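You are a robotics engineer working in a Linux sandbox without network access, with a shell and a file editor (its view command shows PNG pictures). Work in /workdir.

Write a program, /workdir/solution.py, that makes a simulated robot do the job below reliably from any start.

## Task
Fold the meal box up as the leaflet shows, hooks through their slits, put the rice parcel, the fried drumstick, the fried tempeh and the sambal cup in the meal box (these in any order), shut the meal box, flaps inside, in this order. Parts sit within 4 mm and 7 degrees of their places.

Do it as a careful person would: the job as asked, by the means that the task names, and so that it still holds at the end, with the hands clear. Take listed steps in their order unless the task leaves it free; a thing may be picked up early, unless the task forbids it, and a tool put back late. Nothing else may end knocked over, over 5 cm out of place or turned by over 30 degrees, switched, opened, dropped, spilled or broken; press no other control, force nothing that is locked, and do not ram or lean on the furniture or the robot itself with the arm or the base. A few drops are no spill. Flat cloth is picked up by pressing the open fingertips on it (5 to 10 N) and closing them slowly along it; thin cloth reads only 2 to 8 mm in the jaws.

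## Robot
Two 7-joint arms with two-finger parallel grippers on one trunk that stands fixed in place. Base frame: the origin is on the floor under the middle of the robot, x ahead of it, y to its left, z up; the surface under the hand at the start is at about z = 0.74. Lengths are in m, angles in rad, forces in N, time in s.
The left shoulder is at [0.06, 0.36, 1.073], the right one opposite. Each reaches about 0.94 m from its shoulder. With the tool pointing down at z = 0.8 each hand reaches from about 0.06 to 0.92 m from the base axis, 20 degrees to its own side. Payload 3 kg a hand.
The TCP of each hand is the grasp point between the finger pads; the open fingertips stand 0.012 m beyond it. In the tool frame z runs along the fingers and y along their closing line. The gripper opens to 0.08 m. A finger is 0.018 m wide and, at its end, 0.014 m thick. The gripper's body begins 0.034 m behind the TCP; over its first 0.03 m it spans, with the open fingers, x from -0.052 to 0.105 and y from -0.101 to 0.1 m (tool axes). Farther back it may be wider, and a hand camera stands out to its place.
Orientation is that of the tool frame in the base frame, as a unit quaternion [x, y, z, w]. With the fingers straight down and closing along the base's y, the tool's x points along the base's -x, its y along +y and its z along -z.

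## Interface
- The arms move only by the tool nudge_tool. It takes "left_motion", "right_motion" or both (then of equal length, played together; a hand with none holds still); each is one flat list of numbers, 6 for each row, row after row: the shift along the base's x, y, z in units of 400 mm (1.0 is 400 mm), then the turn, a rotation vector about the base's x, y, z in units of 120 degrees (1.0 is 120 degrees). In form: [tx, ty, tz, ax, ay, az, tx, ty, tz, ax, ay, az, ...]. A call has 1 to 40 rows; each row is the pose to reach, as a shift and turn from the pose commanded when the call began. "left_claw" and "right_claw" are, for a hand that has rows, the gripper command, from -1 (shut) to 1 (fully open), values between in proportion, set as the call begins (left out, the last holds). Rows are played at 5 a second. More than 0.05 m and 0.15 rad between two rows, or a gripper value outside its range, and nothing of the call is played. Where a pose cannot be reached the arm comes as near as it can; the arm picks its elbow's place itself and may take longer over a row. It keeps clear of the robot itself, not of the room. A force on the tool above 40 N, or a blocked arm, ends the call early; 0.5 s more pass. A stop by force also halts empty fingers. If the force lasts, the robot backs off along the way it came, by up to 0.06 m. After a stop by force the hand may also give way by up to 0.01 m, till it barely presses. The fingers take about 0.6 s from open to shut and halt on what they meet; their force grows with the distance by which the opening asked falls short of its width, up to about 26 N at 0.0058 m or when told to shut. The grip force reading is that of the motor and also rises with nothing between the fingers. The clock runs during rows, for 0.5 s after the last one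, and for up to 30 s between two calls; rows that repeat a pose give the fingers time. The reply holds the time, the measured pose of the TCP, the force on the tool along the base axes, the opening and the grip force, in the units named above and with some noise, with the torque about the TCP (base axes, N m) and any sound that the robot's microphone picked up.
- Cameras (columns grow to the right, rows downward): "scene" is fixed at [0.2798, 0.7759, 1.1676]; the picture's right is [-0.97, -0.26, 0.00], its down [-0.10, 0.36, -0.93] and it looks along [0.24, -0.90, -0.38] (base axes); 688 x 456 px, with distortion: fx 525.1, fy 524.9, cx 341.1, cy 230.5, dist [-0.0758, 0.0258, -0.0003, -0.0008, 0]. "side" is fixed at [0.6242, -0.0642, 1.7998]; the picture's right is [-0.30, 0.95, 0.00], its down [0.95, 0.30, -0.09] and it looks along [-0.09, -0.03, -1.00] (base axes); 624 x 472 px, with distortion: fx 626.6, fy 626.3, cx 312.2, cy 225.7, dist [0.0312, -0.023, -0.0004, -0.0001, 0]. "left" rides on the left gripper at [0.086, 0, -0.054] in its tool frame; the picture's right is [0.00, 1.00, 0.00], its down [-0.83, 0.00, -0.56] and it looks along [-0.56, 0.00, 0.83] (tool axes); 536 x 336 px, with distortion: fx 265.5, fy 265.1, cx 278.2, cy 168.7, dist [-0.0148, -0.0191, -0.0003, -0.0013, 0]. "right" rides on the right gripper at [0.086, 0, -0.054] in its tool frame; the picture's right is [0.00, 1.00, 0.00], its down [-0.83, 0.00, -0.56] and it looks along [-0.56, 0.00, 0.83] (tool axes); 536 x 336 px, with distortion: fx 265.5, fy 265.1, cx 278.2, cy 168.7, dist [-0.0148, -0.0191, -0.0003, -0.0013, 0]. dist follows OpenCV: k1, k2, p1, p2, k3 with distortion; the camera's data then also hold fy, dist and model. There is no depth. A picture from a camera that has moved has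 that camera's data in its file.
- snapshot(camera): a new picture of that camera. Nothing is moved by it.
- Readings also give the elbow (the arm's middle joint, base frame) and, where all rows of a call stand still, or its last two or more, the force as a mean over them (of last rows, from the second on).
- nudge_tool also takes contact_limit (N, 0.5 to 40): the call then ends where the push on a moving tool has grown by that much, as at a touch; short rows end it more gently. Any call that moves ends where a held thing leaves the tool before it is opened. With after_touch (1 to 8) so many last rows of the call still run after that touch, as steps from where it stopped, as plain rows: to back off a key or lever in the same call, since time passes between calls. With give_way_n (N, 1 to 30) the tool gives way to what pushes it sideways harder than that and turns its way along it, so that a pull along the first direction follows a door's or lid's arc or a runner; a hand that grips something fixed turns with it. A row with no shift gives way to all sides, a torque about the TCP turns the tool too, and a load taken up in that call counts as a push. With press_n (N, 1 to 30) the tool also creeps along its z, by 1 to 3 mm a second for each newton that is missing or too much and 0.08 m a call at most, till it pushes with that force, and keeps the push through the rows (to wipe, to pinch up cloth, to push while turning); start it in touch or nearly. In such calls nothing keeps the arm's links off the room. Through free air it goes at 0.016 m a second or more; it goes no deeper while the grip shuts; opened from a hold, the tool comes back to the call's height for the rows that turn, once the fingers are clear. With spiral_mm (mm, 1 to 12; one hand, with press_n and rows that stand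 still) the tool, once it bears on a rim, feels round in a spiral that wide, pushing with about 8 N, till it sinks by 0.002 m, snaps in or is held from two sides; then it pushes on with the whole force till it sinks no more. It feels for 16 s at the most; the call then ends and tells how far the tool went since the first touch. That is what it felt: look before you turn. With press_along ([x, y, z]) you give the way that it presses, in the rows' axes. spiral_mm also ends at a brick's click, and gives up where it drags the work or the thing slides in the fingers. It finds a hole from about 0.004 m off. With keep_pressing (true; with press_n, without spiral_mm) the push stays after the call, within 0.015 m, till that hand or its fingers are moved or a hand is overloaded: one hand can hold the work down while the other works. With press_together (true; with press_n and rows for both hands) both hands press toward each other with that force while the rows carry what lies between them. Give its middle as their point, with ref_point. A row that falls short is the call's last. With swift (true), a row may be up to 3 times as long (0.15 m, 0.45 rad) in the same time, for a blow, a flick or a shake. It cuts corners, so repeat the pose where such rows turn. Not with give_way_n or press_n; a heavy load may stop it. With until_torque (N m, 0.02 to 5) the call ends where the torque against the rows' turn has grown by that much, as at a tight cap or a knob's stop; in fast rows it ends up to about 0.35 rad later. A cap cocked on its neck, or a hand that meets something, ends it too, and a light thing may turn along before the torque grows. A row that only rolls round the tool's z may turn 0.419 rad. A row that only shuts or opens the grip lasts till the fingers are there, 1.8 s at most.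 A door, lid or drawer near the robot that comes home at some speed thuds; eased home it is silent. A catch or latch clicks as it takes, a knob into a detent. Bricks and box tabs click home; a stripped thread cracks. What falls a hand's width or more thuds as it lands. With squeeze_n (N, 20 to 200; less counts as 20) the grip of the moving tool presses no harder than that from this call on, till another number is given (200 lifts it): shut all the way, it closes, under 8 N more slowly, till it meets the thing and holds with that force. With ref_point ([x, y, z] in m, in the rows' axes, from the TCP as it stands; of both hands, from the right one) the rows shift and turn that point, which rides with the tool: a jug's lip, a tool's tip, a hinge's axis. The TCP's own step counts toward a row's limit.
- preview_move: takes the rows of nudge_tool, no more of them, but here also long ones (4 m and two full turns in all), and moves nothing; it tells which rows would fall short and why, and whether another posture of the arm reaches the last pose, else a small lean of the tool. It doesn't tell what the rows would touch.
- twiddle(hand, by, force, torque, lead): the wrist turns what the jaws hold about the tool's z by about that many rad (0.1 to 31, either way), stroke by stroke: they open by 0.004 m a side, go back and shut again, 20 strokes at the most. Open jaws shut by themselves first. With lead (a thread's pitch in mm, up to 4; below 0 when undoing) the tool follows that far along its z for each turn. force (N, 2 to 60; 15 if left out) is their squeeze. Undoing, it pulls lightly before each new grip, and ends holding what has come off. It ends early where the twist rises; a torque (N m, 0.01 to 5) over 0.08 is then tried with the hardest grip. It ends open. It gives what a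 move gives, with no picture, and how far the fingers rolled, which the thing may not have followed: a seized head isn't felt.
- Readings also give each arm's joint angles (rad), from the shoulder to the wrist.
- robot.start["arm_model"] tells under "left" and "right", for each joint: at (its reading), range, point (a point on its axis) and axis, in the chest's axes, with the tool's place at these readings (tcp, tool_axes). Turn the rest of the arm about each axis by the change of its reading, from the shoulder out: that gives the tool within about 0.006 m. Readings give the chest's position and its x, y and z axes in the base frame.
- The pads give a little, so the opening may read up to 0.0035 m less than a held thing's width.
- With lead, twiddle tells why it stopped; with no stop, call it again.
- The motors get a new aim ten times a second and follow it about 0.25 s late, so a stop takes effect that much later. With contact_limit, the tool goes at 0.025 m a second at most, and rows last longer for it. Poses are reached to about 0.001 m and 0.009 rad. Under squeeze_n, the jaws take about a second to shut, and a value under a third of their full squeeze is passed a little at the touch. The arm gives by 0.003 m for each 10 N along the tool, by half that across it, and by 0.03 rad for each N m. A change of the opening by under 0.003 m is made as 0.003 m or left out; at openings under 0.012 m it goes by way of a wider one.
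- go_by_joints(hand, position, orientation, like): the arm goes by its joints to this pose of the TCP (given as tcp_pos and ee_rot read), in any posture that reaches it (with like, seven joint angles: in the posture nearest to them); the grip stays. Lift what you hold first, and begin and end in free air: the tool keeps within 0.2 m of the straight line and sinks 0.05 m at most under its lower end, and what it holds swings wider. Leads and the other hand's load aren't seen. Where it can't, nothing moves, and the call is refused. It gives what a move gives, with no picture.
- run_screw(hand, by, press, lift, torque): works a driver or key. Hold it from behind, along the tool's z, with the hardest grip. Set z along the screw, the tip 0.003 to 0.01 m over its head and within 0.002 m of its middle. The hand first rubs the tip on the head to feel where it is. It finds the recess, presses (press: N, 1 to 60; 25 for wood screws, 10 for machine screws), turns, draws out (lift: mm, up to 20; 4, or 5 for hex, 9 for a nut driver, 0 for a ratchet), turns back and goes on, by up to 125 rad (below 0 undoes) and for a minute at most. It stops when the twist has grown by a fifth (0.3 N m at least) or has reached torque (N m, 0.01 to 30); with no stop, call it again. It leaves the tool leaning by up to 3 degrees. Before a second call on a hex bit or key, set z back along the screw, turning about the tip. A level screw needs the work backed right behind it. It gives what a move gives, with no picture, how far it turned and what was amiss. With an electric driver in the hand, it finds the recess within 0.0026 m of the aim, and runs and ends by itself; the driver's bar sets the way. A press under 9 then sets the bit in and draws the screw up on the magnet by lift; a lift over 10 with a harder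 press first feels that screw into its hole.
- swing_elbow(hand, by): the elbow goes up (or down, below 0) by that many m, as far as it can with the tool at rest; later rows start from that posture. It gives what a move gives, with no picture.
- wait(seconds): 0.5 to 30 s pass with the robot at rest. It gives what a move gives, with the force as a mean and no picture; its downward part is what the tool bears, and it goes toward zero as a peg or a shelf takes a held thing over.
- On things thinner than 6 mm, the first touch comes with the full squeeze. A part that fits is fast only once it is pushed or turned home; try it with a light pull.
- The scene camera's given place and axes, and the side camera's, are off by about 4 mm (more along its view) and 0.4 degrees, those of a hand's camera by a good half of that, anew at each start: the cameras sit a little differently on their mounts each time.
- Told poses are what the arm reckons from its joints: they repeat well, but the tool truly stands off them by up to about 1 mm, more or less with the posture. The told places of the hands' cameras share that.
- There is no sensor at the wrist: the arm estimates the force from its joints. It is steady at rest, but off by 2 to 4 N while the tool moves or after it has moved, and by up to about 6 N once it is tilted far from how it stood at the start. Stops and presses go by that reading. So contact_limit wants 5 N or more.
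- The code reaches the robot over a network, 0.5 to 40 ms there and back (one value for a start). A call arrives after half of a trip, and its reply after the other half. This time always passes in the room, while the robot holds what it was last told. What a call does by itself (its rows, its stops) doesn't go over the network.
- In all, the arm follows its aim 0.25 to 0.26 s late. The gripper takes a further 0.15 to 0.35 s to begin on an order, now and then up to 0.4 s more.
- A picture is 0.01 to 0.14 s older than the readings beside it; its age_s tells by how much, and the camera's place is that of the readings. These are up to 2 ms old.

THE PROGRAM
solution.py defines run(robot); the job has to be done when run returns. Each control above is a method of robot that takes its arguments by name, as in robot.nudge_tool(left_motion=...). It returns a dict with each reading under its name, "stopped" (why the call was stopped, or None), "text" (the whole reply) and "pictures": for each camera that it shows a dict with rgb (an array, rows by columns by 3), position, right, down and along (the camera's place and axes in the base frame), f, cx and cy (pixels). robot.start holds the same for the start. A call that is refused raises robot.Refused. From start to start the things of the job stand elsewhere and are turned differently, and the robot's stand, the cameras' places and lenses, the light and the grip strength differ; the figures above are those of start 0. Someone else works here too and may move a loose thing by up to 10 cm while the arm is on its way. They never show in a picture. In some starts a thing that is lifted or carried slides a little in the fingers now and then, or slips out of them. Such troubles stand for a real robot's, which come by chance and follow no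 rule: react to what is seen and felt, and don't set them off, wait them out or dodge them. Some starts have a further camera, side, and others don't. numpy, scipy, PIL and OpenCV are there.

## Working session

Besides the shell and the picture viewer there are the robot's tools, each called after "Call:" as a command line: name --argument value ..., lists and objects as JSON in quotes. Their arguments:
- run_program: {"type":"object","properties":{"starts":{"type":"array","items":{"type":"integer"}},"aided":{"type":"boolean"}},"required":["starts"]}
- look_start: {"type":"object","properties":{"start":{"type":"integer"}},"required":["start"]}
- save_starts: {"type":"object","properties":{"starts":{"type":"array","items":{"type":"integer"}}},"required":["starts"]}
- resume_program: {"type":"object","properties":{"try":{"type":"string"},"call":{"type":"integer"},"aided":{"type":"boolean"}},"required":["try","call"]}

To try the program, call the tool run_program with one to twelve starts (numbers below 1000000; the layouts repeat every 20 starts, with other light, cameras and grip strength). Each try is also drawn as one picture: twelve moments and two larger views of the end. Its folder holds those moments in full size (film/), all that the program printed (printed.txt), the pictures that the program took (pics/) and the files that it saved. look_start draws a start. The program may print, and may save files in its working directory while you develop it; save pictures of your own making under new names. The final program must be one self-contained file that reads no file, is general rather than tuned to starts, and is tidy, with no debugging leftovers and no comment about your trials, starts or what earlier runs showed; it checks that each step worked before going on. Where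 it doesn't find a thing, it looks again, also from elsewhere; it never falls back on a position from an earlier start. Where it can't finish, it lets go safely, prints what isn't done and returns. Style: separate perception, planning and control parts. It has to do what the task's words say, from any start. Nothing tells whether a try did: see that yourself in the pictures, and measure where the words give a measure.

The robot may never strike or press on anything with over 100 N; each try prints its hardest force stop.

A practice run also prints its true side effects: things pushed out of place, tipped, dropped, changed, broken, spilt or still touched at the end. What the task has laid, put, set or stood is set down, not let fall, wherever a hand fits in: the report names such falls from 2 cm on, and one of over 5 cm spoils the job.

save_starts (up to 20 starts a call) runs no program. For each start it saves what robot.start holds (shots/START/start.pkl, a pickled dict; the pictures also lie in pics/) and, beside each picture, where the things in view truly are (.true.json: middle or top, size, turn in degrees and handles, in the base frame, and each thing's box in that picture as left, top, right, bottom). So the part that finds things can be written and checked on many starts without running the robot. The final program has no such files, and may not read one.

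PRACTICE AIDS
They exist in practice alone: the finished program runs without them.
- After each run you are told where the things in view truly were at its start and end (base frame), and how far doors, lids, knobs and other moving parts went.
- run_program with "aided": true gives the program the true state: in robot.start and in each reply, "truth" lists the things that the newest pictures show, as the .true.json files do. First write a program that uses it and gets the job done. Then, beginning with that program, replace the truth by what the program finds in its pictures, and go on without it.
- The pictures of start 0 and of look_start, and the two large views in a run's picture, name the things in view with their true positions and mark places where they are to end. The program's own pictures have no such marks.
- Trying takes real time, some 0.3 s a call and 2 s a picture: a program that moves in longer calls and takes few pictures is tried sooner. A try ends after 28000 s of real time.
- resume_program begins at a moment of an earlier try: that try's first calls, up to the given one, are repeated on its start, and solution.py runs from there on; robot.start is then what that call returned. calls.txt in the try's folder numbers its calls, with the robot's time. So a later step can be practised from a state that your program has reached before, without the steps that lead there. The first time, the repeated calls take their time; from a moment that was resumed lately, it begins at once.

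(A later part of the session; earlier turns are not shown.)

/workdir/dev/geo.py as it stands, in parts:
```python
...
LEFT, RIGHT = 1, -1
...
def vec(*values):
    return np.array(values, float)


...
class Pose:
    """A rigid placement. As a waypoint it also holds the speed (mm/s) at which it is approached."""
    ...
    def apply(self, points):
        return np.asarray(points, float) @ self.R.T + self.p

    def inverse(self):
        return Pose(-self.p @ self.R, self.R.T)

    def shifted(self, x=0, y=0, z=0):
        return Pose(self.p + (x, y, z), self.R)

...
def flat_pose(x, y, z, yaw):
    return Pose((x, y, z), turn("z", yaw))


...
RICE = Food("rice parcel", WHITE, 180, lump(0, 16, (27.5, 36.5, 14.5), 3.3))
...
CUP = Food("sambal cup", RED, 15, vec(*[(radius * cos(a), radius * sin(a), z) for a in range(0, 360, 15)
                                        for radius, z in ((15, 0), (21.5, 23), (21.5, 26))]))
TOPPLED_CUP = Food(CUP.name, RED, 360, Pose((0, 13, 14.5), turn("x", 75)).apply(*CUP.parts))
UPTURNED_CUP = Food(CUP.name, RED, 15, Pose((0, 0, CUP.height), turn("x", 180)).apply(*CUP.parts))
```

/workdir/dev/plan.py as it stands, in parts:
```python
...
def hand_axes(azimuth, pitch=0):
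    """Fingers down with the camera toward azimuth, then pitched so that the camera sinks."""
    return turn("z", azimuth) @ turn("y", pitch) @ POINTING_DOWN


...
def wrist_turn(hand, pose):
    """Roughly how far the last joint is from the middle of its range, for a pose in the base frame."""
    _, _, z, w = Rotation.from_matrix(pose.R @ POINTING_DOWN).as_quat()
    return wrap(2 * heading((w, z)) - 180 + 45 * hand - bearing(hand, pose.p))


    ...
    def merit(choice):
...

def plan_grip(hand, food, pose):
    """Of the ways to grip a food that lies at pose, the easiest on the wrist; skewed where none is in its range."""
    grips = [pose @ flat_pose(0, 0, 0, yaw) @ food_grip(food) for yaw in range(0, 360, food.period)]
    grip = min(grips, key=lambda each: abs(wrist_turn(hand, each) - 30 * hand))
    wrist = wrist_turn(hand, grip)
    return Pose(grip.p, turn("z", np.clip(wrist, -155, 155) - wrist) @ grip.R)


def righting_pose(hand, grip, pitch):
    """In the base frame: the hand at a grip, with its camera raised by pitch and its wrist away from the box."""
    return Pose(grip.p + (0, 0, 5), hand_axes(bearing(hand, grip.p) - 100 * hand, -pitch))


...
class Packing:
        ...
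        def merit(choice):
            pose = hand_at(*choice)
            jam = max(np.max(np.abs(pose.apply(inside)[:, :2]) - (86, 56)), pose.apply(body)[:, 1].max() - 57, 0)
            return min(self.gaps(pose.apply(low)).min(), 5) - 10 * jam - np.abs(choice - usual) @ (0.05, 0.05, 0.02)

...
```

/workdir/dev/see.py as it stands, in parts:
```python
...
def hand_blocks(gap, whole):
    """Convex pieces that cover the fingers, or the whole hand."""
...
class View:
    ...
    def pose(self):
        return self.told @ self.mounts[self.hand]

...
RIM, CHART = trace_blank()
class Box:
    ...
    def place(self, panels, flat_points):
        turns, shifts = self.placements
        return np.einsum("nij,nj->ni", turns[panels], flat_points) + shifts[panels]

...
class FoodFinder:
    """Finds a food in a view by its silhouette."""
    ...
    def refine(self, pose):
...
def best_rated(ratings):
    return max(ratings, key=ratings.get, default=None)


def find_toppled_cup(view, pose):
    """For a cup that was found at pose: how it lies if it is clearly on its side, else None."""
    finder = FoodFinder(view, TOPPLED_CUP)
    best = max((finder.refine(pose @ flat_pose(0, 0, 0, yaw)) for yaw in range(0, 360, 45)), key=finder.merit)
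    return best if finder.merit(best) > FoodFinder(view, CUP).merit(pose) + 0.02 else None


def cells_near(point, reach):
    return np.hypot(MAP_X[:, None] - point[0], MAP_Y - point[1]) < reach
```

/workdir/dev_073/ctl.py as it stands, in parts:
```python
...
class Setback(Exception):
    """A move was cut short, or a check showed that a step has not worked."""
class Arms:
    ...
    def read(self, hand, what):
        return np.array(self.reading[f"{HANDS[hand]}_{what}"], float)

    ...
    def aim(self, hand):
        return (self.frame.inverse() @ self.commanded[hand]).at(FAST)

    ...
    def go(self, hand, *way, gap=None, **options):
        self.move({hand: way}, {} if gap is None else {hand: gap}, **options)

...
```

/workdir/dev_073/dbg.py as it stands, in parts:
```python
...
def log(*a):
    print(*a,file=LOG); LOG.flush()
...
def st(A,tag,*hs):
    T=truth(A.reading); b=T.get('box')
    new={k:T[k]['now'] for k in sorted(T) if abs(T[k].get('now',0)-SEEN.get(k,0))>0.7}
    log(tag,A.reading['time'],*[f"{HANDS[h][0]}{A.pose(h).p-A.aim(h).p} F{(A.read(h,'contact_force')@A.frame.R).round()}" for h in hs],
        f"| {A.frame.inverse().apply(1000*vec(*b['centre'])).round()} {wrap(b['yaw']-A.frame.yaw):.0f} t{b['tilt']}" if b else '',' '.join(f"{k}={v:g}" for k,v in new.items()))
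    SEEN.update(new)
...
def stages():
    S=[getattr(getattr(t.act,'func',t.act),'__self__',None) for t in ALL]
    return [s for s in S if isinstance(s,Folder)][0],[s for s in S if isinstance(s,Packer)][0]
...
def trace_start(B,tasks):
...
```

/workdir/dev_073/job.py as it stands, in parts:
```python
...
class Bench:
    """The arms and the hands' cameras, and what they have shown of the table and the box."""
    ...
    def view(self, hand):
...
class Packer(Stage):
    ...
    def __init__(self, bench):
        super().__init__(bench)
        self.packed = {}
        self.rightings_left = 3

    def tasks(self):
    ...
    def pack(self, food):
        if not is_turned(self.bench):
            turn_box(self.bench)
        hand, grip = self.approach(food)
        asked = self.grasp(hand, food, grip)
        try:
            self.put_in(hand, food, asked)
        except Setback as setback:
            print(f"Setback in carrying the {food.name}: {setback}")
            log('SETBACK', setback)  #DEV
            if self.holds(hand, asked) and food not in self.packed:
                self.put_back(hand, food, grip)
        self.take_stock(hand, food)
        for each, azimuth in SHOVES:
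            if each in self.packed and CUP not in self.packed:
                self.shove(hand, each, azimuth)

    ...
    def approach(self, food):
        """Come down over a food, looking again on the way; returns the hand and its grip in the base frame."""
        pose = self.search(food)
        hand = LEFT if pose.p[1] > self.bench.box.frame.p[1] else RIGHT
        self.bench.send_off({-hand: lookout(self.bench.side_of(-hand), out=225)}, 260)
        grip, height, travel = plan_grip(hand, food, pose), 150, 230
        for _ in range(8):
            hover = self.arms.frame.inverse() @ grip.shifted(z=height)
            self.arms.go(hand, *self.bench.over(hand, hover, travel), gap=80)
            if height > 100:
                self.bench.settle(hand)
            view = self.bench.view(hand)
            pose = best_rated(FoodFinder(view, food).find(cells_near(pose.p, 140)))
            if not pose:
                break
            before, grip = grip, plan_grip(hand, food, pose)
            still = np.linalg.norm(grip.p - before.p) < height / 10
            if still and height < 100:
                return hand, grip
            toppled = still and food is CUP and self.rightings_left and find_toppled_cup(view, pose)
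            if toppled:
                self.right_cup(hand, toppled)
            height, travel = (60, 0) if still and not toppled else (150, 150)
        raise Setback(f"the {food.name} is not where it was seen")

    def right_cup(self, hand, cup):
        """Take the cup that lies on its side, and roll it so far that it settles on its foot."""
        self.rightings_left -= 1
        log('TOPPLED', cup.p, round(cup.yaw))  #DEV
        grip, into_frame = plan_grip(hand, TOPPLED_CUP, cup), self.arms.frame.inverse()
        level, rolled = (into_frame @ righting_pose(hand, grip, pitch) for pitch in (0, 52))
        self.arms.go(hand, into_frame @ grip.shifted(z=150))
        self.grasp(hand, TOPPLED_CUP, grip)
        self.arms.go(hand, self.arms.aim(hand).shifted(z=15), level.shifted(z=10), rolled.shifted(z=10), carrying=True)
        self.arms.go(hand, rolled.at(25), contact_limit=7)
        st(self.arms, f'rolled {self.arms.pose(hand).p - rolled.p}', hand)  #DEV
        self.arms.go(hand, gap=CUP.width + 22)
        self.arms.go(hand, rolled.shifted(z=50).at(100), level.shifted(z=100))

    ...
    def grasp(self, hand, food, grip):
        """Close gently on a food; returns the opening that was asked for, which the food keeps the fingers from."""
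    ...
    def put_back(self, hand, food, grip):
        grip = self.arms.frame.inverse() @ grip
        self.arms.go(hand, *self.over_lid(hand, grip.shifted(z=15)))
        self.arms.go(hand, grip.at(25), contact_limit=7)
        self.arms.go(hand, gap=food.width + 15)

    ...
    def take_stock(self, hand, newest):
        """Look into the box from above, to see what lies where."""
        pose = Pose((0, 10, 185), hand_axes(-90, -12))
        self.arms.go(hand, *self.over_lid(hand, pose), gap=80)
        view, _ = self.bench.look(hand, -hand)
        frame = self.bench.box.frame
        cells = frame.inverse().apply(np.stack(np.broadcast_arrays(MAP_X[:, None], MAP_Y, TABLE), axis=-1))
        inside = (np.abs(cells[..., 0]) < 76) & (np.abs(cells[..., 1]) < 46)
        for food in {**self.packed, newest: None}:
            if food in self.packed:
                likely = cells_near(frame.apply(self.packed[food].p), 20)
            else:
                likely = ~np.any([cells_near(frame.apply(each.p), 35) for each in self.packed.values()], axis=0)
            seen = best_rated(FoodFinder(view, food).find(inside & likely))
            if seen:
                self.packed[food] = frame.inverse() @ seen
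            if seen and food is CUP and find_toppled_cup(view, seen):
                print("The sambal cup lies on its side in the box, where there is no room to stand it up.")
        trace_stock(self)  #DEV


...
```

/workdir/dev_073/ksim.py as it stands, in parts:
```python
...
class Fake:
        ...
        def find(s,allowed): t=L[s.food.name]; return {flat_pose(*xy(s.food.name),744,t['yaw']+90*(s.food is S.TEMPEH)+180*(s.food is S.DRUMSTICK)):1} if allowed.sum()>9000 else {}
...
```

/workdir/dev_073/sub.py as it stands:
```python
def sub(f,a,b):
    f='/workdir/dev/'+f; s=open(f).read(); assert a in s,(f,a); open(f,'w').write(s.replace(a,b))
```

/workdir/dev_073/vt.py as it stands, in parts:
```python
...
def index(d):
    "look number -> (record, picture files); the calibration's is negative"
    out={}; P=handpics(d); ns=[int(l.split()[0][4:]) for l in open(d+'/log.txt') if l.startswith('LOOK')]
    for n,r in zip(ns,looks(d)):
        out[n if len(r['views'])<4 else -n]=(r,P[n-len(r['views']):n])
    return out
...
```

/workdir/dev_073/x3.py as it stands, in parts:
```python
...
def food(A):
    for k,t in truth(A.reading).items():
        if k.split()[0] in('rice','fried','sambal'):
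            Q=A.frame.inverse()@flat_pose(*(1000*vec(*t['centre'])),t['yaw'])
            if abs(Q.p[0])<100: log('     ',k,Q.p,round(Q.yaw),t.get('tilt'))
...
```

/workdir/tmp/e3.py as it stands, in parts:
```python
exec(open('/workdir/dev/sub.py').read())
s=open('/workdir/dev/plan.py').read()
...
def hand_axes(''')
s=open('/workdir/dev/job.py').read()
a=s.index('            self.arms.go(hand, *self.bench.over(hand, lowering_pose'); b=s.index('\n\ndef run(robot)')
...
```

```bash
cd /workdir; grep -n -A5 "^def hand_axes" dev/*.py | head -8; python3 - <<'E'
exec(open('dev/sub.py').read())
s=open('dev/see.py').read()
a=s[s.index('def find_toppled_cup'):s.index('def cells_near')]
sub('see.py',a,'''def find_fallen_cup(view, pose):
    """For a cup that was found at pose: its shape and pose if it is clearly on its side or its lid, else None."""
    ratings = {None: FoodFinder(view, CUP).merit(pose) + 0.02}
    for shape in TOPPLED_CUP, UPTURNED_CUP:
        finder = FoodFinder(view, shape)
        for yaw in range(0, shape.period, 45):
            fitted = finder.refine(pose @ flat_pose(0, 0, 0, yaw))
            ratings[shape, fitted] = finder.merit(fitted)
    return best_rated(ratings)


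''')
sub('plan.py','''def plan_grip(hand, food, pose):
    """Of the ways to grip a food that lies at pose, the easiest on the wrist; skewed where none is in its range."""
''','''def crowding(grip, box):
    """How many points of the box's edges the open hand would meet in coming down to a grip."""
    points = grip.inverse().apply(box.place(RIM[:, 0].astype(int), np.insert(RIM[:, 1:3], 2, 0, axis=1)))
    return sum(np.sum(np.all(points < part.max(axis=0), axis=1) & np.all((points > part.min(axis=0))[:, :2], axis=1))
               for part in map(np.array, hand_blocks(80, whole=True)))


def plan_grip(hand, food, pose, box):
    """Of the ways to grip a food at pose, one clear of the box and easy on the wrist; skewed if out of its range."""
''')
sub('plan.py','''abs(wrist_turn(hand, each) - 30 * hand))''','''abs(wrist_turn(hand, each) - 30 * hand) + 20 * crowding(each, box))''')
s=open('dev/job.py').read()
a=s[s.index('            toppled = still and'):s.index('        self.arms.go(hand, self.arms.aim(hand).shifted(z=15), level')]
sub('job.py',a,'''            fallen = still and food is CUP and self.rightings_left and find_fallen_cup(view, pose)
            if fallen:
                self.right_cup(hand, *fallen)
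                return self.approach(food)
            height, travel = (60, 0) if still else (150, 150)
        raise Setback(f"the {food.name} is not where it was seen")

    def right_cup(self, hand, shape, pose):
        """Roll a fallen cup from its lid onto its side or from that onto its foot, after taking it from the box."""
        self.rightings_left -= 1
        log('FALLEN', shape is UPTURNED_CUP, pose.p, round(pose.yaw), TR.get(CUP.name, {}).get('tilt'))  #DEV
        grip, into_frame = plan_grip(hand, shape, pose, self.bench.box), self.arms.frame.inverse()
        self.arms.go(hand, into_frame @ grip.shifted(z=170))
        if np.linalg.norm(pose.p - self.bench.box.frame.p) < 220:
            self.grasp(hand, shape, grip)
            return self.put_back(hand, shape, self.first_grips.get(hand, grip))
        level, rolled = (into_frame @ righting_pose(hand, grip, pitch) for pitch in (0, 52))
        self.grasp(hand, shape, Pose(grip.p + (0, 0, 2), hand_axes(grip.yaw, 20)))
''')
sub('job.py','grip, height, travel = plan_grip(hand, food, pose), 150, 230','grip, height, travel = plan_grip(hand, food, pose, self.bench.box), 150, 230')
sub('job.py','before, grip = grip, plan_grip(hand, food, pose)','before, grip = grip, plan_grip(hand, food, pose, self.bench.box)')
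sub('job.py','''        self.rightings_left = 3
''','''        self.first_grips = {}
        self.rightings_left = 6
''')
sub('job.py','''        asked = self.grasp(hand, food, grip)
        try:''','''        self.first_grips.setdefault(hand, grip)
        asked = self.grasp(hand, food, grip)
        try:''')
sub('job.py','''find_toppled_cup(view, seen):
                print("The sambal cup lies on its side in the box, where there is no room to stand it up.")''','''find_fallen_cup(view, seen):
                print("The sambal cup has fallen over in the box, where there is no room to stand it up.")''')
E
grep -n "plan_grip\|find_toppled" dev/*.py | grep -v "^dev/x\|^dev/job\|^dev/plan"; sed -n 1,200p dev/ctl.py
```

```text
dev/plan.py:23:def hand_axes(azimuth, pitch=0):
dev/plan.py-24-    """Fingers down with the camera toward azimuth, then pitched so that the camera sinks."""
dev/plan.py-25-    return turn("z", azimuth) @ turn("y", pitch) @ POINTING_DOWN
dev/plan.py-26-
dev/plan.py-27-
dev/plan.py-28-def outward(hand):
dev/ksim.py:63:    S.FoodFinder=Finder; S.find_toppled_cup=lambda *a:None; where={}
# ======================================================================================
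# Control
# ======================================================================================

class Setback(Exception):
    """A move was cut short, or a check showed that a step has not worked."""


class Arms:
    """Plays waypoints, given in a movable work frame, on both arms."""

    def __init__(self, robot):
        self.robot = robot
        self.frame = Pose((0, 0, TABLE))
        self.reading = robot.wait(seconds=0.5)
        self.offsets = {hand: np.zeros(3) for hand in HANDS}
        self.commanded = {hand: self.measured(hand) for hand in HANDS}
        self.clicks = 0
        self.still = True

    def read(self, hand, what):
        return np.array(self.reading[f"{HANDS[hand]}_{what}"], float)

    def measured(self, hand):
        return Pose(1000 * self.read(hand, "tcp_pos") + self.offsets[hand],
                    Rotation.from_quat(self.read(hand, "ee_rot")).as_matrix())

    def correct(self, hand, by):
        """Take it from now on that a hand stands so far from where its arm reckons."""
        self.offsets[hand] += by
        self.commanded[hand] = self.commanded[hand].shifted(*by)

    def pose(self, hand):
        return self.frame.inverse() @ self.measured(hand)

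    def aim(self, hand):
        return (self.frame.inverse() @ self.commanded[hand]).at(FAST)

    def gap(self, hand):
        return 1000 * float(self.read(hand, "finger_gap"))

    def wait(self, seconds):
        self.reading = self.robot.wait(seconds=float(np.clip(seconds, 0.5, 30)))
        self.still = True

    def go(self, hand, *way, gap=None, **options):
        self.move({hand: way}, {} if gap is None else {hand: gap}, **options)

    def pinch(self, hand):
        """Shut the fingers on a piece of card."""
        self.go(hand, gap=0)
        st(self, f'pinched {self.gap(hand):.2f}', hand)  #DEV
        if not 0.3 < self.gap(hand) < 6:
            raise Setback("the fingers have missed the card")

    def move(self, ways, gaps=None, carrying=False, **options):
        """Move the hands together along their waypoints, with their openings set at the outset."""
        paths = {hand: interpolate(hand, self.commanded[hand], [self.frame @ pose for pose in way])
                 for hand, way in ways.items()}
        count = max(map(len, paths.values()))
        paths = {hand: path + path[-1:] * (count - len(path)) for hand, path in paths.items()}
        standing, done = dict(self.commanded), 0
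        while done < count:
            stop = self.play({hand: path[done:done + 40] for hand, path in paths.items()}, gaps or {}, options)
            if not stop:
                done += 40
            elif "left the tool" not in stop and "contact_limit" in options:
                return
            elif "left the tool" in stop and not carrying:
                # Two open fingers on the card count as holding it, so that letting go of it stops the move.
                done += int(re.search(r"row (\d+)", stop)[1]) - 1
                paths = {hand: paths.get(hand, [standing[hand]] * count) for hand in HANDS}
            else:
                raise Setback(f"a move was {stop}")

    def play(self, paths, gaps, options):
        """One call of the robot; returns why it was stopped, if it was."""
        call = dict(options)
        for hand, path in paths.items():
            origin, rows = self.commanded[hand], []
            for pose in path:
                rows += list((pose.p - origin.p) / 400)
                rows += list(Rotation.from_matrix(pose.R @ origin.R.T).as_rotvec() / np.radians(120))
            call[f"{HANDS[hand]}_motion"] = [float(value) for value in rows]
            if hand in gaps:
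                call[f"{HANDS[hand]}_claw"] = float(np.clip(gaps[hand] / 40 - 1, -1, 1))
        try:
            self.reading = self.robot.nudge_tool(**call)
        except self.robot.Refused as refusal:
            raise Setback(f"a move was refused: {refusal}")
        self.still = False
        self.clicks += self.reading["text"].count("click")
        trace_text(self)  #DEV
        if self.reading["stopped"]:
            self.commanded = {hand: self.measured(hand) for hand in HANDS}
            return self.reading["stopped"]
        self.commanded.update({hand: path[-1] for hand, path in paths.items()})
        short = [hand for hand in paths if f"{HANDS[hand]} hand out of reach" in self.reading["text"]]
        if short:
            log('SHORT', [(h, self.aim(h).p, self.pose(h).p, self.reading[HANDS[h] + '_joint angles']) for h in short])  #DEV
            self.commanded.update({hand: self.measured(hand) for hand in short})
            raise Setback("an arm fell short of its pose")

    def go_by_joints(self, hand, pose, like):
        """In free air: to a pose in the base frame, in the posture nearest to these joint angles."""
        try:
            self.reading = self.robot.go_by_joints(
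                hand=HANDS[hand], position=((pose.p - self.offsets[hand]) / 1000).tolist(),
                orientation=Rotation.from_matrix(pose.R).as_quat().tolist(), like=like.tolist())
        except self.robot.Refused as refusal:
            raise Setback(f"a move was refused: {refusal}")
        self.still = False
        trace_text(self)  #DEV
        self.commanded[hand] = pose
        if self.reading["stopped"] or np.linalg.norm(self.measured(hand).p - pose.p) > 3:
            self.commanded = {each: self.measured(each) for each in HANDS}
            raise Setback("an arm fell short of its pose")

    def settle(self, hand, spread):
        """In free air: swing the elbow out or in, till the third joint leads the first by spread."""
        for _ in range(3):
            joints = self.read(hand, "joint angles")
            lack = spread - (joints[2] - joints[0])
            if abs(lack) < 0.3:
                break
            self.go_by_joints(hand, self.commanded[hand], joints + 0.6 * lack * vec(-1, 0, 1, 0, 0, 0, 0))
```

```bash
cd /workdir; sed -i 's/S.find_toppled_cup/S.find_fallen_cup/' dev/ksim.py; cat > dev/x16.py <<'E'
def run(robot):
    B=Bench(robot); A=B.arms
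    tasks=trace_start(B,[task for stage in (Folder, Packer, Closer) for task in stage(B).tasks()]); F,P=stages(); h=RIGHT
    P.first_grips[h]=plan_grip(h,RICE,flat_pose(*HOME[:2],744,HOME[2]),B.box)
    def tilt(tag):
        B.view(h); t=TR[CUP.name]; log('>>',tag,'tilt',t['tilt'],A.frame.inverse().apply(1000*vec(*t['centre'])),'left',P.rightings_left); st(A,'box')
    try:
        P.rightings_left=0; P.approach(CUP); A.go(h,A.aim(h).shifted(z=90)); v=B.view(h)
        shape,pose=find_fallen_cup(v,best_rated(FoodFinder(v,CUP).find(cells_near(v.pose.p,250))))
        g=plan_grip(h,shape,pose,B.box); P.grasp(h,shape,g)
        P.put_back(h,shape,plan_grip(h,shape,B.box.frame@flat_pose(*NEAR,0,0),B.box)); A.go(h,A.aim(h).shifted(z=200)); tilt('near')
        P.rightings_left=6; P.approach(CUP); tilt('righted')
    except Exception as e:
        import traceback; log(traceback.format_exc()[-600:])
E
python3 dev/mk.py >/dev/null; python3 dev/fake.py 10 | tail -2; grep -E " 71[0-9]\.| 72[0-2]\." runs/074_start290/calls.txt | cut -c1-90; grep -E " 79[0-9]\." runs/074_start278/calls.txt | cut -c1-90; cat dev/mk.py
```

```text
The meal box is folded, filled and shut.
calls 336 pics 121 time 771.1
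421 711.3 s nudge_tool
422 714.2 s nudge_tool
423 715.2 s wait
424 715.2 s snapshot
425 715.2 s snapshot
475 792.0 s nudge_tool
476 793.0 s wait
477 793.0 s snapshot
478 793.1 s snapshot
#!/usr/bin/env python3
"""mk.py files... : concatenates into solution.py, adds which_start(robot) for experiments"""
import sys,glob,json,re
F={}
for f in glob.glob('/workdir/shots/*/pics/000_scene.json'):
    F[int(f.split('/')[-3])]=json.load(open(f))['position']
src=''.join(open('/workdir/dev/'+f).read()+'\n' for f in 'geo.py see.py plan.py ctl.py job.py dbg.py'.split()+[a for a in sys.argv[1:] if a.endswith('.py')])
for f in sys.argv[1:]:
    if '=' in f: src+=f+'\n'
    if '@' in f:   # run@task : restores the state at the task's first attempt, prints the call to resume at
        r,n=f.split('@'); d=glob.glob(f'/workdir/runs/{r}*')[0] if '_' not in r else '/workdir/runs/'+r
        S=[s for s in map(eval,open(d+'/tasks.txt')) if s['n']==int(n)][0]; src+=f'\nRESUME.append({S!r})\n'
        print('resume',d,[l for l in open(d+'/calls.txt') if l[0].isdigit() and 'snapshot' not in l and float(l.split()[1])<=S['t']+.06][-1])
if 'which_start' in src:
    src+=f"\n_FP={F}\ndef which_start(robot):\n    p=robot.start['pictures']['scene']['position']\n    return min(_FP,key=lambda k:np.linalg.norm(p-_FP[k]))\n"
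compile(src,'solution.py','exec')
open('/workdir/solution.py','w').write(src)
import symtable,builtins
top=symtable.symtable(src,'solution.py','exec'); known={s.get_name() for s in top.get_symbols() if s.is_assigned() or s.is_imported() or s.is_namespace()}|set(dir(builtins))
def walk(t):
    for s in t.get_symbols():
        if s.is_global() and s.is_referenced() and s.get_name() not in known: print('UNDEFINED',s.get_name(),'in',t.get_name())
    for c in t.get_children(): walk(c)
walk(top)
```

```bash
cd /workdir; python3 - <<'E'
s=open('dev/mk.py').read()
s=s.replace("if s['n']==int(n)][0]","if s['n']==int(n.split('.')[0])][int((n+'.0').split('.')[1])]")
open('dev/mk.py','w').write(s)
E
python3 dev/mk.py x16.py 074_start290@20.2 "HOME=(685,-539,24)" "NEAR=(140,20)"
```

```text
resume /workdir/runs/074_start290 423 715.2 s wait
```

Call:
resume_program --try "074_start290" --call 423 --aided true

```text
start 290: the program ran to its end; ended at 882 s after 106 calls; force stops 0; side effects: none; picture: runs/075_start290/film.png
truly, at the start (base frame, m): meal box middle [0.686, -0.259, 0.741], turned 54.0 degrees; rice parcel middle [0.685, -0.539, 0.76], turned 24.0 degrees; meal box inside top [0.686, -0.259, 0.741], turned 54.0 degrees; fried drumstick middle [0.627, 0.257, 0.759], turned 18.0 degrees; fried tempeh middle [0.663, 0.172, 0.753], turned 4.0 degrees; sambal cup middle [0.73, -0.623, 0.757], turned 28.0 degrees; meal box tuck flap middle [0.489, -0.116, 0.741], turned to 0.0 degrees (shut 90.0, open 0.0); meal box right lid wing middle [0.603, -0.08, 0.741], turned to 0.0 degrees (shut 90.0, open 0.0); meal box lid middle [0.546, -0.157, 0.741], turned to -0.0 degrees (shut 90.0, open 0.0); yellow tray middle [0.646, 0.235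, 0.746], turned 10.0 degrees; meal box back right corner tab middle [0.681, -0.121, 0.741], turned to 0.0 degrees (shut 90.0, open 0.0); meal box back right hook middle [0.704, -0.105, 0.741], turned to 0.0 degrees (shut 90.0, open 0.0); meal box left lid wing middle [0.49, -0.235, 0.741], turned to 0.0 degrees (shut 90.0, open 0.0); meal box back wall middle [0.616, -0.208, 0.741], turned to -0.0 degrees (shut 90.0, open 0.0); meal box right wall middle [0.755, -0.165, 0.741], turned to 0.0 degrees (shut 90.0, open 0.0); meal box back left corner tab middle [0.553, -0.297, 0.741], turned to 0.0 degrees (shut 90.0, open 0.0)
truly, at the end (base frame, m): meal box middle [0.542, -0.071, 0.741], turned -90.0 degrees; rice parcel middle [0.559, -0.102, 0.757], turned 83.0 degrees; meal box inside top [0.542, -0.071, 0.741], turned -90.0 degrees; fried drumstick middle [0.54, -0.059, 0.756], turned 80.0 degrees; fried tempeh middle [0.573, -0.03, 0.75], turned -5.0 degrees; sambal cup middle [0.696, -0.53, 0.757], turned -17.0 degrees; pink tray middle [0.704, -0.574, 0.746], turned 28.0 degrees; meal box left lid wing middle [0.596, 0.023, 0.855], turned to 35.3 degrees (shut 90.0, open 0.0); meal box tuck flap middle [0.602, -0.071, 0.926], turned to -0.0 degrees (shut 90.0, open 0.0); meal box left wall middle [0.543, 0.017, 0.77], turned to 89.7 degrees (shut 90.0, open 0.0); meal box front left corner tab middle [0.502, 0.019, 0.768], turned to 90.0 degrees (shut 90.0, open 0.0); meal box back left corner tab middle [0.582, 0.019, 0.768], turned to 89.8 degrees (shut 90.0, open 0.0); meal box lid middle [0.601, -0.071, 0.856], turned to -1.2 degrees (shut 90.0, open 0.0); meal box front left hook middle [0.524, 0.014, 0.76], turned to 89.7 degrees (shut 90.0, open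 0.0); meal box back left hook middle [0.561, 0.014, 0.758], turned to 90.0 degrees (shut 90.0, open 0.0); yellow tray middle [0.646, 0.235, 0.746], turned 10.0 degrees
truly, parts that move: meal box tuck flap turns from 90 (shut) to 0 (open) degrees: 0 at the start, 0 to 0 on the way, -0 at the end; meal box right lid wing turns from 90 (shut) to 0 (open) degrees: 0 at the start, -0.4 to 74.5 on the way, 30.6 at the end; meal box lid turns from 90 (shut) to 0 (open) degrees: -0 at the start, -1.6 to 0.5 on the way, -1.2 at the end; meal box back right corner tab turns from 90 (shut) to 0 (open) degrees: 0 at the start, -0.1 to 123.3 on the way, 89.9 at the end; meal box back right hook turns from 90 (shut) to 0 (open) degrees: 0 at the start, -0.2 to 172 on the way, 89.9 at the end; meal box left lid wing turns from 90 (shut) to 0 (open) degrees: 0 at the start, -1.1 to 75.4 on the way, 35.3 at the end; meal box back wall turns from 90 (shut) to 0 (open) degrees: -0 at the start, -0.1 to 90.5 on the way, 90.3 at the end; meal box right wall turns from 90 (shut) to 0 (open) degrees: 0 at the start, 0 to 168.2 on the way, 89.6 at the end
```

```bash
cd /workdir; cat runs/075*/log.txt | cut -c1-150
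```

```text
LOOK2 721.5 lr [542.4 -71.5] -90.6 a0.55 err[0.5 0.4] -0.6 
  food2 al cup
  food2 al cup
  food2 al cup err[ 5.3 -1.8  0. ] 1 0.86
  food3 al cup err[ 6.  -0.5  0. ] 1 0.83
  food4 al cup err[ 6.3 -0.   0. ] 1 0.77
  food5 al cup err[5.8 0.2 0. ] 1 0.82
grasp 38.5 38.4 0.0
grasp 35.5 37.0 5.3
>> near tilt 180 [140.3  20.   13. ] left 0
box 753.9 | [-0. -0.  1.] 1 t0 BRH=89.9 BRT=89.9 BW=90.3 FRH=90 FRT=90 LID=-1.2 LWG=35.3 RW=89.6 RWG=30.9
LOOK8 758.3 lr [542.6 -71.2] -90.6 a0.59 err[0.2 0.6] -0.6 
  food8 al cup
  food8 al cup
  food8 al cup err[ 2.8 -3.8  0. ] 4 0.83
  food9 al cup err[ 6.6 -0.5  0. ] 4 0.80
FALLEN True [ 562.  -211.5  740. ] 0 180
grasp 38.5 38.4 0.0
grasp 35.5 37.0 5.5
LOOK11 793.6 lr [542.6 -71.3] -90.5 a0.59 err[0.3 0.6] -0.5 
  food11 al cup
  food11 al cup
  food11 al cup err[5.3 2.4 0. ] -5 0.69t
  food12 al cup err[2.2 5.8 0. ] -5 0.78t
FALLEN True [ 684.5 -534.   744. ] 0 180
grasp 38.5 37.900000000000006 0.0
grasp 35.5 36.5 5.9
grasp 32.5 36.0 17.3
rolled [-0.1 -0.2 -0.4] 820.4 r[-0.1 -0.2 -0.4] F[ 1. -0. -0.] | [-0. -1.  1.] 0 t0 BLH=90 BLT=89.8 FLH=89.7 FLT=90 LW=89.7
LOOK14 830.0 lr [542.6 -71.3] -90.5 a0.56 err[0.3 0.6] -0.5 
  food14 al cup
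  food14 al cup
  food14 al cup err[ 2.4 -1.5  9. ] -2 0.68t
  food15 al cup err[-0.7  0.9  9. ] -2 0.61t
FALLEN False [ 691.7 -541.1  744. ] 168 75
grasp 38.5 42.0 15.1
rolled [-0.2  0.   0.1] 855.1 r[-0.2  0.   0.1] F[ 2. -3. -0.] | [-0. -1.  1.] 1 t0 
LOOK17 865.9 lr [542.4 -71.3] -90.6 a0.57 err[0.3 0.4] -0.6 
  food17 al cup
  food17 al cup
  food17 al cup err[ 2.5 -1.3  0. ] 2 0.75t
  food18 al cup err[-0.2 -1.1  0. ] 2 0.96t
  food19 al cup err[-0.  -1.6  0. ] 2 0.91t
>> righted tilt 0 [457.  158.5  17. ] left 3
box 882.1 | [-0. -0.  1.] 1 t0 
```

```bash
cd /workdir; python3 dev/mk.py; timeout 400 dev/K T=17,18,19,20 2>&1 | head -8 | cut -c1-200; python3 tmp/p2.py 1 60; python3 dev/fin.py; wc solution.py; rm -rf dev_075; cp -r dev dev_075
```

```text
L6 e340 at [ 470. -120.] slides 2 t704
    20 rlim -0.02 q4=2.94 t602
L11 e340 at [ 455. -135.] slides 2 t710
    17 rjump -0.08 q5 t485
    20 rlim -0.03 q4=2.94 t607
L17 e440 at [555.   0.] slides 1 t668
    19 llim -0.07 q7=2.03 t524
[array([-0., -0., 16.]), array([-0., -0.,  9.]), array([ -0., -21.,  15.]), array([-0. ,  0. , 16.3])]
0 of 60

unused [] 1856 lines
 1855 10380 89058 solution.py
```

Call:
run_program --starts '[292,293,294,295,296,297,298,299,300,301,302,303]'

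```text
start 292: the program ran to its end; ended at 837 s after 506 calls; force stops 0; side effects: none; picture: runs/076_start292/film.png
truly, at the start (base frame, m): meal box middle [0.687, 0.057, 0.741], turned 103.0 degrees; rice parcel middle [0.524, -0.214, 0.76], turned 4.0 degrees; meal box inside top [0.687, 0.057, 0.741], turned 103.0 degrees; fried drumstick middle [0.688, 0.405, 0.759], turned -34.0 degrees; fried tempeh middle [0.643, 0.325, 0.753], turned -48.0 degrees; sambal cup middle [0.537, -0.308, 0.757], turned 8.0 degrees; meal box back right hook middle [0.583, 0.172, 0.741], turned to 0.0 degrees (shut 90.0, open 0.0); meal box right lid wing middle [0.497, 0.112, 0.741], turned to 0.0 degrees (shut 90.0, open 0.0); meal box back right corner tab middle [0.579, 0.144, 0.741], turned to 0.0 degrees (shut 90.0, open 0.0); meal box right wall middle [0.661, 0.171, 0.741], turned to 0.0 degrees (shut 90.0, open 0.0); pink tray middle [0.53, -0.254, 0.746], turned 8.0 degrees; meal box back left hook middle [0.642, -0.092, 0.741], turned to 0.0 degrees (shut 90.0, open 0.0); meal box back left corner tab middle [0.627, -0.068, 0.741], turned to 0.0 degrees (shut 90.0, open 0.0); meal box left lid wing middle [0.539, -0.074, 0.741], turned to 0.0 degrees (shut 90.0, open 0.0); meal box lid middle [0.518, 0.019, 0.741], turned to -0.0 degrees (shut 90.0, open 0.0); meal box back wall middle [0.602, 0.038, 0.741], turned to -0.0 degrees (shut 90.0, open 0.0)
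truly, at the end (base frame, m): meal box middle [0.557, 0.056, 0.741], turned -93.0 degrees; rice parcel middle [0.571, 0.006, 0.757], turned -89.0 degrees; meal box inside top [0.557, 0.056, 0.741], turned -93.0 degrees; fried drumstick middle [0.562, 0.108, 0.756], turned 71.0 degrees; fried tempeh middle [0.581, 0.055, 0.75], turned -3.0 degrees; sambal cup middle [0.528, 0.051, 0.754], turned -16.0 degrees; meal box left lid wing middle [0.564, 0.141, 0.788], turned to 92.3 degrees (shut 90.0, open 0.0); meal box right lid wing middle [0.555, -0.029, 0.788], turned to 92.8 degrees (shut 90.0, open 0.0); meal box left wall middle [0.562, 0.145, 0.77], turned to 89.6 degrees (shut 90.0, open 0.0); meal box right wall middle [0.552, -0.032, 0.77], turned to 89.6 degrees (shut 90.0, open 0.0); meal box back left corner tab middle [0.602, 0.144, 0.768], turned to 89.7 degrees (shut 90.0, open 0.0); meal box back right corner tab middle [0.592, -0.036, 0.768], turned to 89.7 degrees (shut 90.0, open 0.0); meal box front left corner tab middle [0.522, 0.149, 0.768], turned to 89.6 degrees (shut 90.0, open 0.0); meal box front right corner tab middle [0.512, -0.032, 0.768], turned to 89.8 degrees (shut 90.0, open 0.0); meal box back left hook middle [0.58, 0.14, 0.759], turned to 89.9 degrees (shut 90.0, open 0.0); meal box back right hook middle [0.571, -0.03, 0.759], turned to 89.8 degrees (shut 90.0, open 0.0)
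truly, parts that move: meal box back right hook turns from 90 (shut) to 0 (open) degrees: 0 at the start, -0.2 to 172 on the way, 89.8 at the end; meal box right lid wing turns from 90 (shut) to 0 (open) degrees: 0 at the start, -0.5 to 172 on the way, 92.8 at the end; meal box back right corner tab turns from 90 (shut) to 0 (open) degrees: 0 at the start, -0.2 to 123.4 on the way, 89.7 at the end; meal box right wall turns from 90 (shut) to 0 (open) degrees: 0 at the start, 0 to 169.2 on the way, 89.6 at the end; meal box back left hook turns from 90 (shut) to 0 (open) degrees: 0 at the start, -0.1 to 172 on the way, 89.9 at the end; meal box back left corner tab turns from 90 (shut) to 0 (open) degrees: 0 at the start, -0.2 to 126.3 on the way, 89.7 at the end; meal box left lid wing turns from 90 (shut) to 0 (open) degrees: 0 at the start, -1.6 to 172 on the way, 92.3 at the end; meal box lid turns from 90 (shut) to 0 (open) degrees: -0 at the start, -6 to 91 on the way, 91 at the end
The meal box is folded, filled and shut.

start 293: the program ran to its end; ended at 874 s after 511 calls; force stops 0; side effects: none; picture: runs/076_start293/film.png
truly, at the start (base frame, m): meal box middle [0.528, -0.154, 0.741], turned -51.0 degrees; rice parcel middle [0.609, -0.501, 0.76], turned -70.0 degrees; meal box inside top [0.528, -0.154, 0.741], turned -51.0 degrees; fried drumstick middle [0.555, 0.211, 0.759], turned 8.0 degrees; fried tempeh middle [0.574, 0.121, 0.753], turned -6.0 degrees; sambal cup middle [0.523, -0.54, 0.757], turned -66.0 degrees; meal box front right corner tab middle [0.53, -0.292, 0.741], turned to 0.0 degrees (shut 90.0, open 0.0); meal box front right hook middle [0.554, -0.306, 0.741], turned to 0.0 degrees (shut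 90.0, open 0.0); meal box front wall middle [0.46, -0.208, 0.741], turned to -0.0 degrees (shut 90.0, open 0.0); meal box back left hook middle [0.501, -0.001, 0.741], turned to 0.0 degrees (shut 90.0, open 0.0); meal box left wall middle [0.454, -0.063, 0.741], turned to 0.0 degrees (shut 90.0, open 0.0); meal box back left corner tab middle [0.525, -0.015, 0.741], turned to 0.0 degrees (shut 90.0, open 0.0); meal box front left hook middle [0.383, -0.097, 0.741], turned to 0.0 degrees (shut 90.0, open 0.0); meal box right wall middle [0.602, -0.244, 0.741], turned to 0.0 degrees (shut 90.0, open 0.0); meal box front left corner tab middle [0.393, -0.123, 0.741], turned to 0.0 degrees (shut 90.0, open 0.0); meal box left lid wing middle [0.601, 0.03, 0.741], turned to 0.0 degrees (shut 90.0, open 0.0)
truly, at the end (base frame, m): meal box middle [0.52, -0.119, 0.741], turned -88.0 degrees; rice parcel middle [0.537, -0.17, 0.757], turned -87.0 degrees; meal box inside top [0.52, -0.119, 0.741], turned -88.0 degrees; fried drumstick middle [0.522, -0.067, 0.756], turned 84.0 degrees; fried tempeh middle [0.547, -0.12, 0.75], turned 3.0 degrees; sambal cup middle [0.491, -0.132, 0.754], turned -67.0 degrees; meal box right lid wing middle [0.524, -0.204, 0.789], turned to 92.5 degrees (shut 90.0, open 0.0); meal box left lid wing middle [0.52, -0.034, 0.789], turned to 93.3 degrees (shut 90.0, open 0.0); meal box right wall middle [0.522, -0.207, 0.77], turned to 89.6 degrees (shut 90.0, open 0.0); meal box left wall middle [0.517, -0.031, 0.77], turned to 89.6 degrees (shut 90.0, open 0.0); meal box back right corner tab middle [0.562, -0.208, 0.768], turned to 89.6 degrees (shut 90.0, open 0.0); meal box front left corner tab middle [0.478, -0.03, 0.768], turned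 to 89.7 degrees (shut 90.0, open 0.0); meal box back left corner tab middle [0.557, -0.028, 0.768], turned to 89.6 degrees (shut 90.0, open 0.0); meal box front right corner tab middle [0.483, -0.21, 0.768], turned to 89.5 degrees (shut 90.0, open 0.0); meal box back right hook middle [0.541, -0.204, 0.759], turned to 89.7 degrees (shut 90.0, open 0.0); meal box back left hook middle [0.536, -0.033, 0.759], turned to 89.7 degrees (shut 90.0, open 0.0)
truly, parts that move: meal box front right corner tab turns from 90 (shut) to 0 (open) degrees: 0 at the start, -0.2 to 90.6 on the way, 89.5 at the end; meal box front right hook turns from 90 (shut) to 0 (open) degrees: 0 at the start, -0.2 to 172 on the way, 90 at the end; meal box front wall turns from 90 (shut) to 0 (open) degrees: -0 at the start, -0 to 90.5 on the way, 89.6 at the end; meal box back left hook turns from 90 (shut) to 0 (open) degrees: 0 at the start, -0.1 to 172 on the way, 89.7 at the end; meal box left wall turns from 90 (shut) to 0 (open) degrees: 0 at the start, 0 to 168.2 on the way, 89.6 at the end; meal box back left corner tab turns from 90 (shut) to 0 (open) degrees: 0 at the start, -0.2 to 123.2 on the way, 89.6 at the end; meal box front left hook turns from 90 (shut) to 0 (open) degrees: 0 at the start, -0.1 to 172 on the way, 90.2 at the end; meal box right wall turns from 90 (shut) to 0 (open) degrees: 0 at the start, 0 to 168 on the way, 89.6 at the end
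The meal box is folded, filled and shut.

start 294: the program ran to its end; ended at 970 s after 591 calls; force stops 1, the hardest at 40 N; side effects: none; picture: runs/076_start294/film.png
truly, at the start (base frame, m): meal box middle [0.523, -0.043, 0.741], turned -129.0 degrees; rice parcel middle [0.665, -0.368, 0.76], turned -56.0 degrees; meal box inside top [0.523, -0.043, 0.741], turned -129.0 degrees; fried drumstick middle [0.559, 0.288, 0.759], turned 57.0 degrees; fried tempeh middle [0.64, 0.245, 0.753], turned 43.0 degrees; sambal cup middle [0.591, -0.427, 0.757], turned -52.0 degrees; meal box back right hook middle [0.496, -0.196, 0.741], turned to 0.0 degrees (shut 90.0, open 0.0); meal box back right corner tab middle [0.52, -0.181, 0.741], turned to 0.0 degrees (shut 90.0, open 0.0); meal box right lid wing middle [0.596, -0.226, 0.741], turned to 0.0 degrees (shut 90.0, open 0.0); meal box right wall middle [0.448, -0.134, 0.741], turned to 0.0 degrees (shut 90.0, open 0.0); meal box back wall middle [0.59, -0.098, 0.741], turned to -0.0 degrees (shut 90.0, open 0.0); meal box lid middle [0.657, -0.153, 0.741], turned to -0.0 degrees (shut 90.0, open 0.0); meal box tuck flap middle [0.711, -0.197, 0.741], turned to 0.0 degrees (shut 90.0, open 0.0); meal box front right hook middle [0.378, -0.099, 0.741], turned to 0.0 degrees (shut 90.0, open 0.0); pink tray middle [0.634, -0.393, 0.746], turned -52.0 degrees; meal box front right corner tab middle [0.388, -0.073, 0.741], turned to 0.0 degrees (shut 90.0, open 0.0)
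truly, at the end (base frame, m): meal box middle [0.512, -0.01, 0.741], turned -86.0 degrees; rice parcel middle [0.53, -0.059, 0.757], turned -92.0 degrees; meal box inside top [0.512, -0.01, 0.741], turned -86.0 degrees; fried drumstick middle [0.515, 0.04, 0.756], turned 72.0 degrees; fried tempeh middle [0.538, -0.01, 0.75], turned 4.0 degrees; sambal cup middle [0.479, -0.017, 0.754], turned -66.0 degrees; meal box right lid wing middle [0.52, -0.095, 0.788], turned to 92.2 degrees (shut 90.0, open 0.0); meal box left lid wing middle [0.507, 0.075, 0.788], turned to 92.3 degrees (shut 90.0, open 0.0); meal box right wall middle [0.518, -0.098, 0.77], turned to 89.6 degrees (shut 90.0, open 0.0); meal box left wall middle [0.505, 0.078, 0.77], turned to 89.6 degrees (shut 90.0, open 0.0); meal box back right corner tab middle [0.558, -0.097, 0.768], turned to 89.7 degrees (shut 90.0, open 0.0); meal box front right corner tab middle [0.479, -0.103, 0.768], turned to 89.5 degrees (shut 90.0, open 0.0); meal box back left corner tab middle [0.545, 0.083, 0.768], turned to 89.7 degrees (shut 90.0, open 0.0); meal box front left corner tab middle [0.465, 0.077, 0.768], turned to 89.7 degrees (shut 90.0, open 0.0); meal box front right hook middle [0.5, -0.096, 0.76], turned to 90.4 degrees (shut 90.0, open 0.0); meal box back right hook middle [0.537, -0.094, 0.759], turned to 90.5 degrees (shut 90.0, open 0.0)
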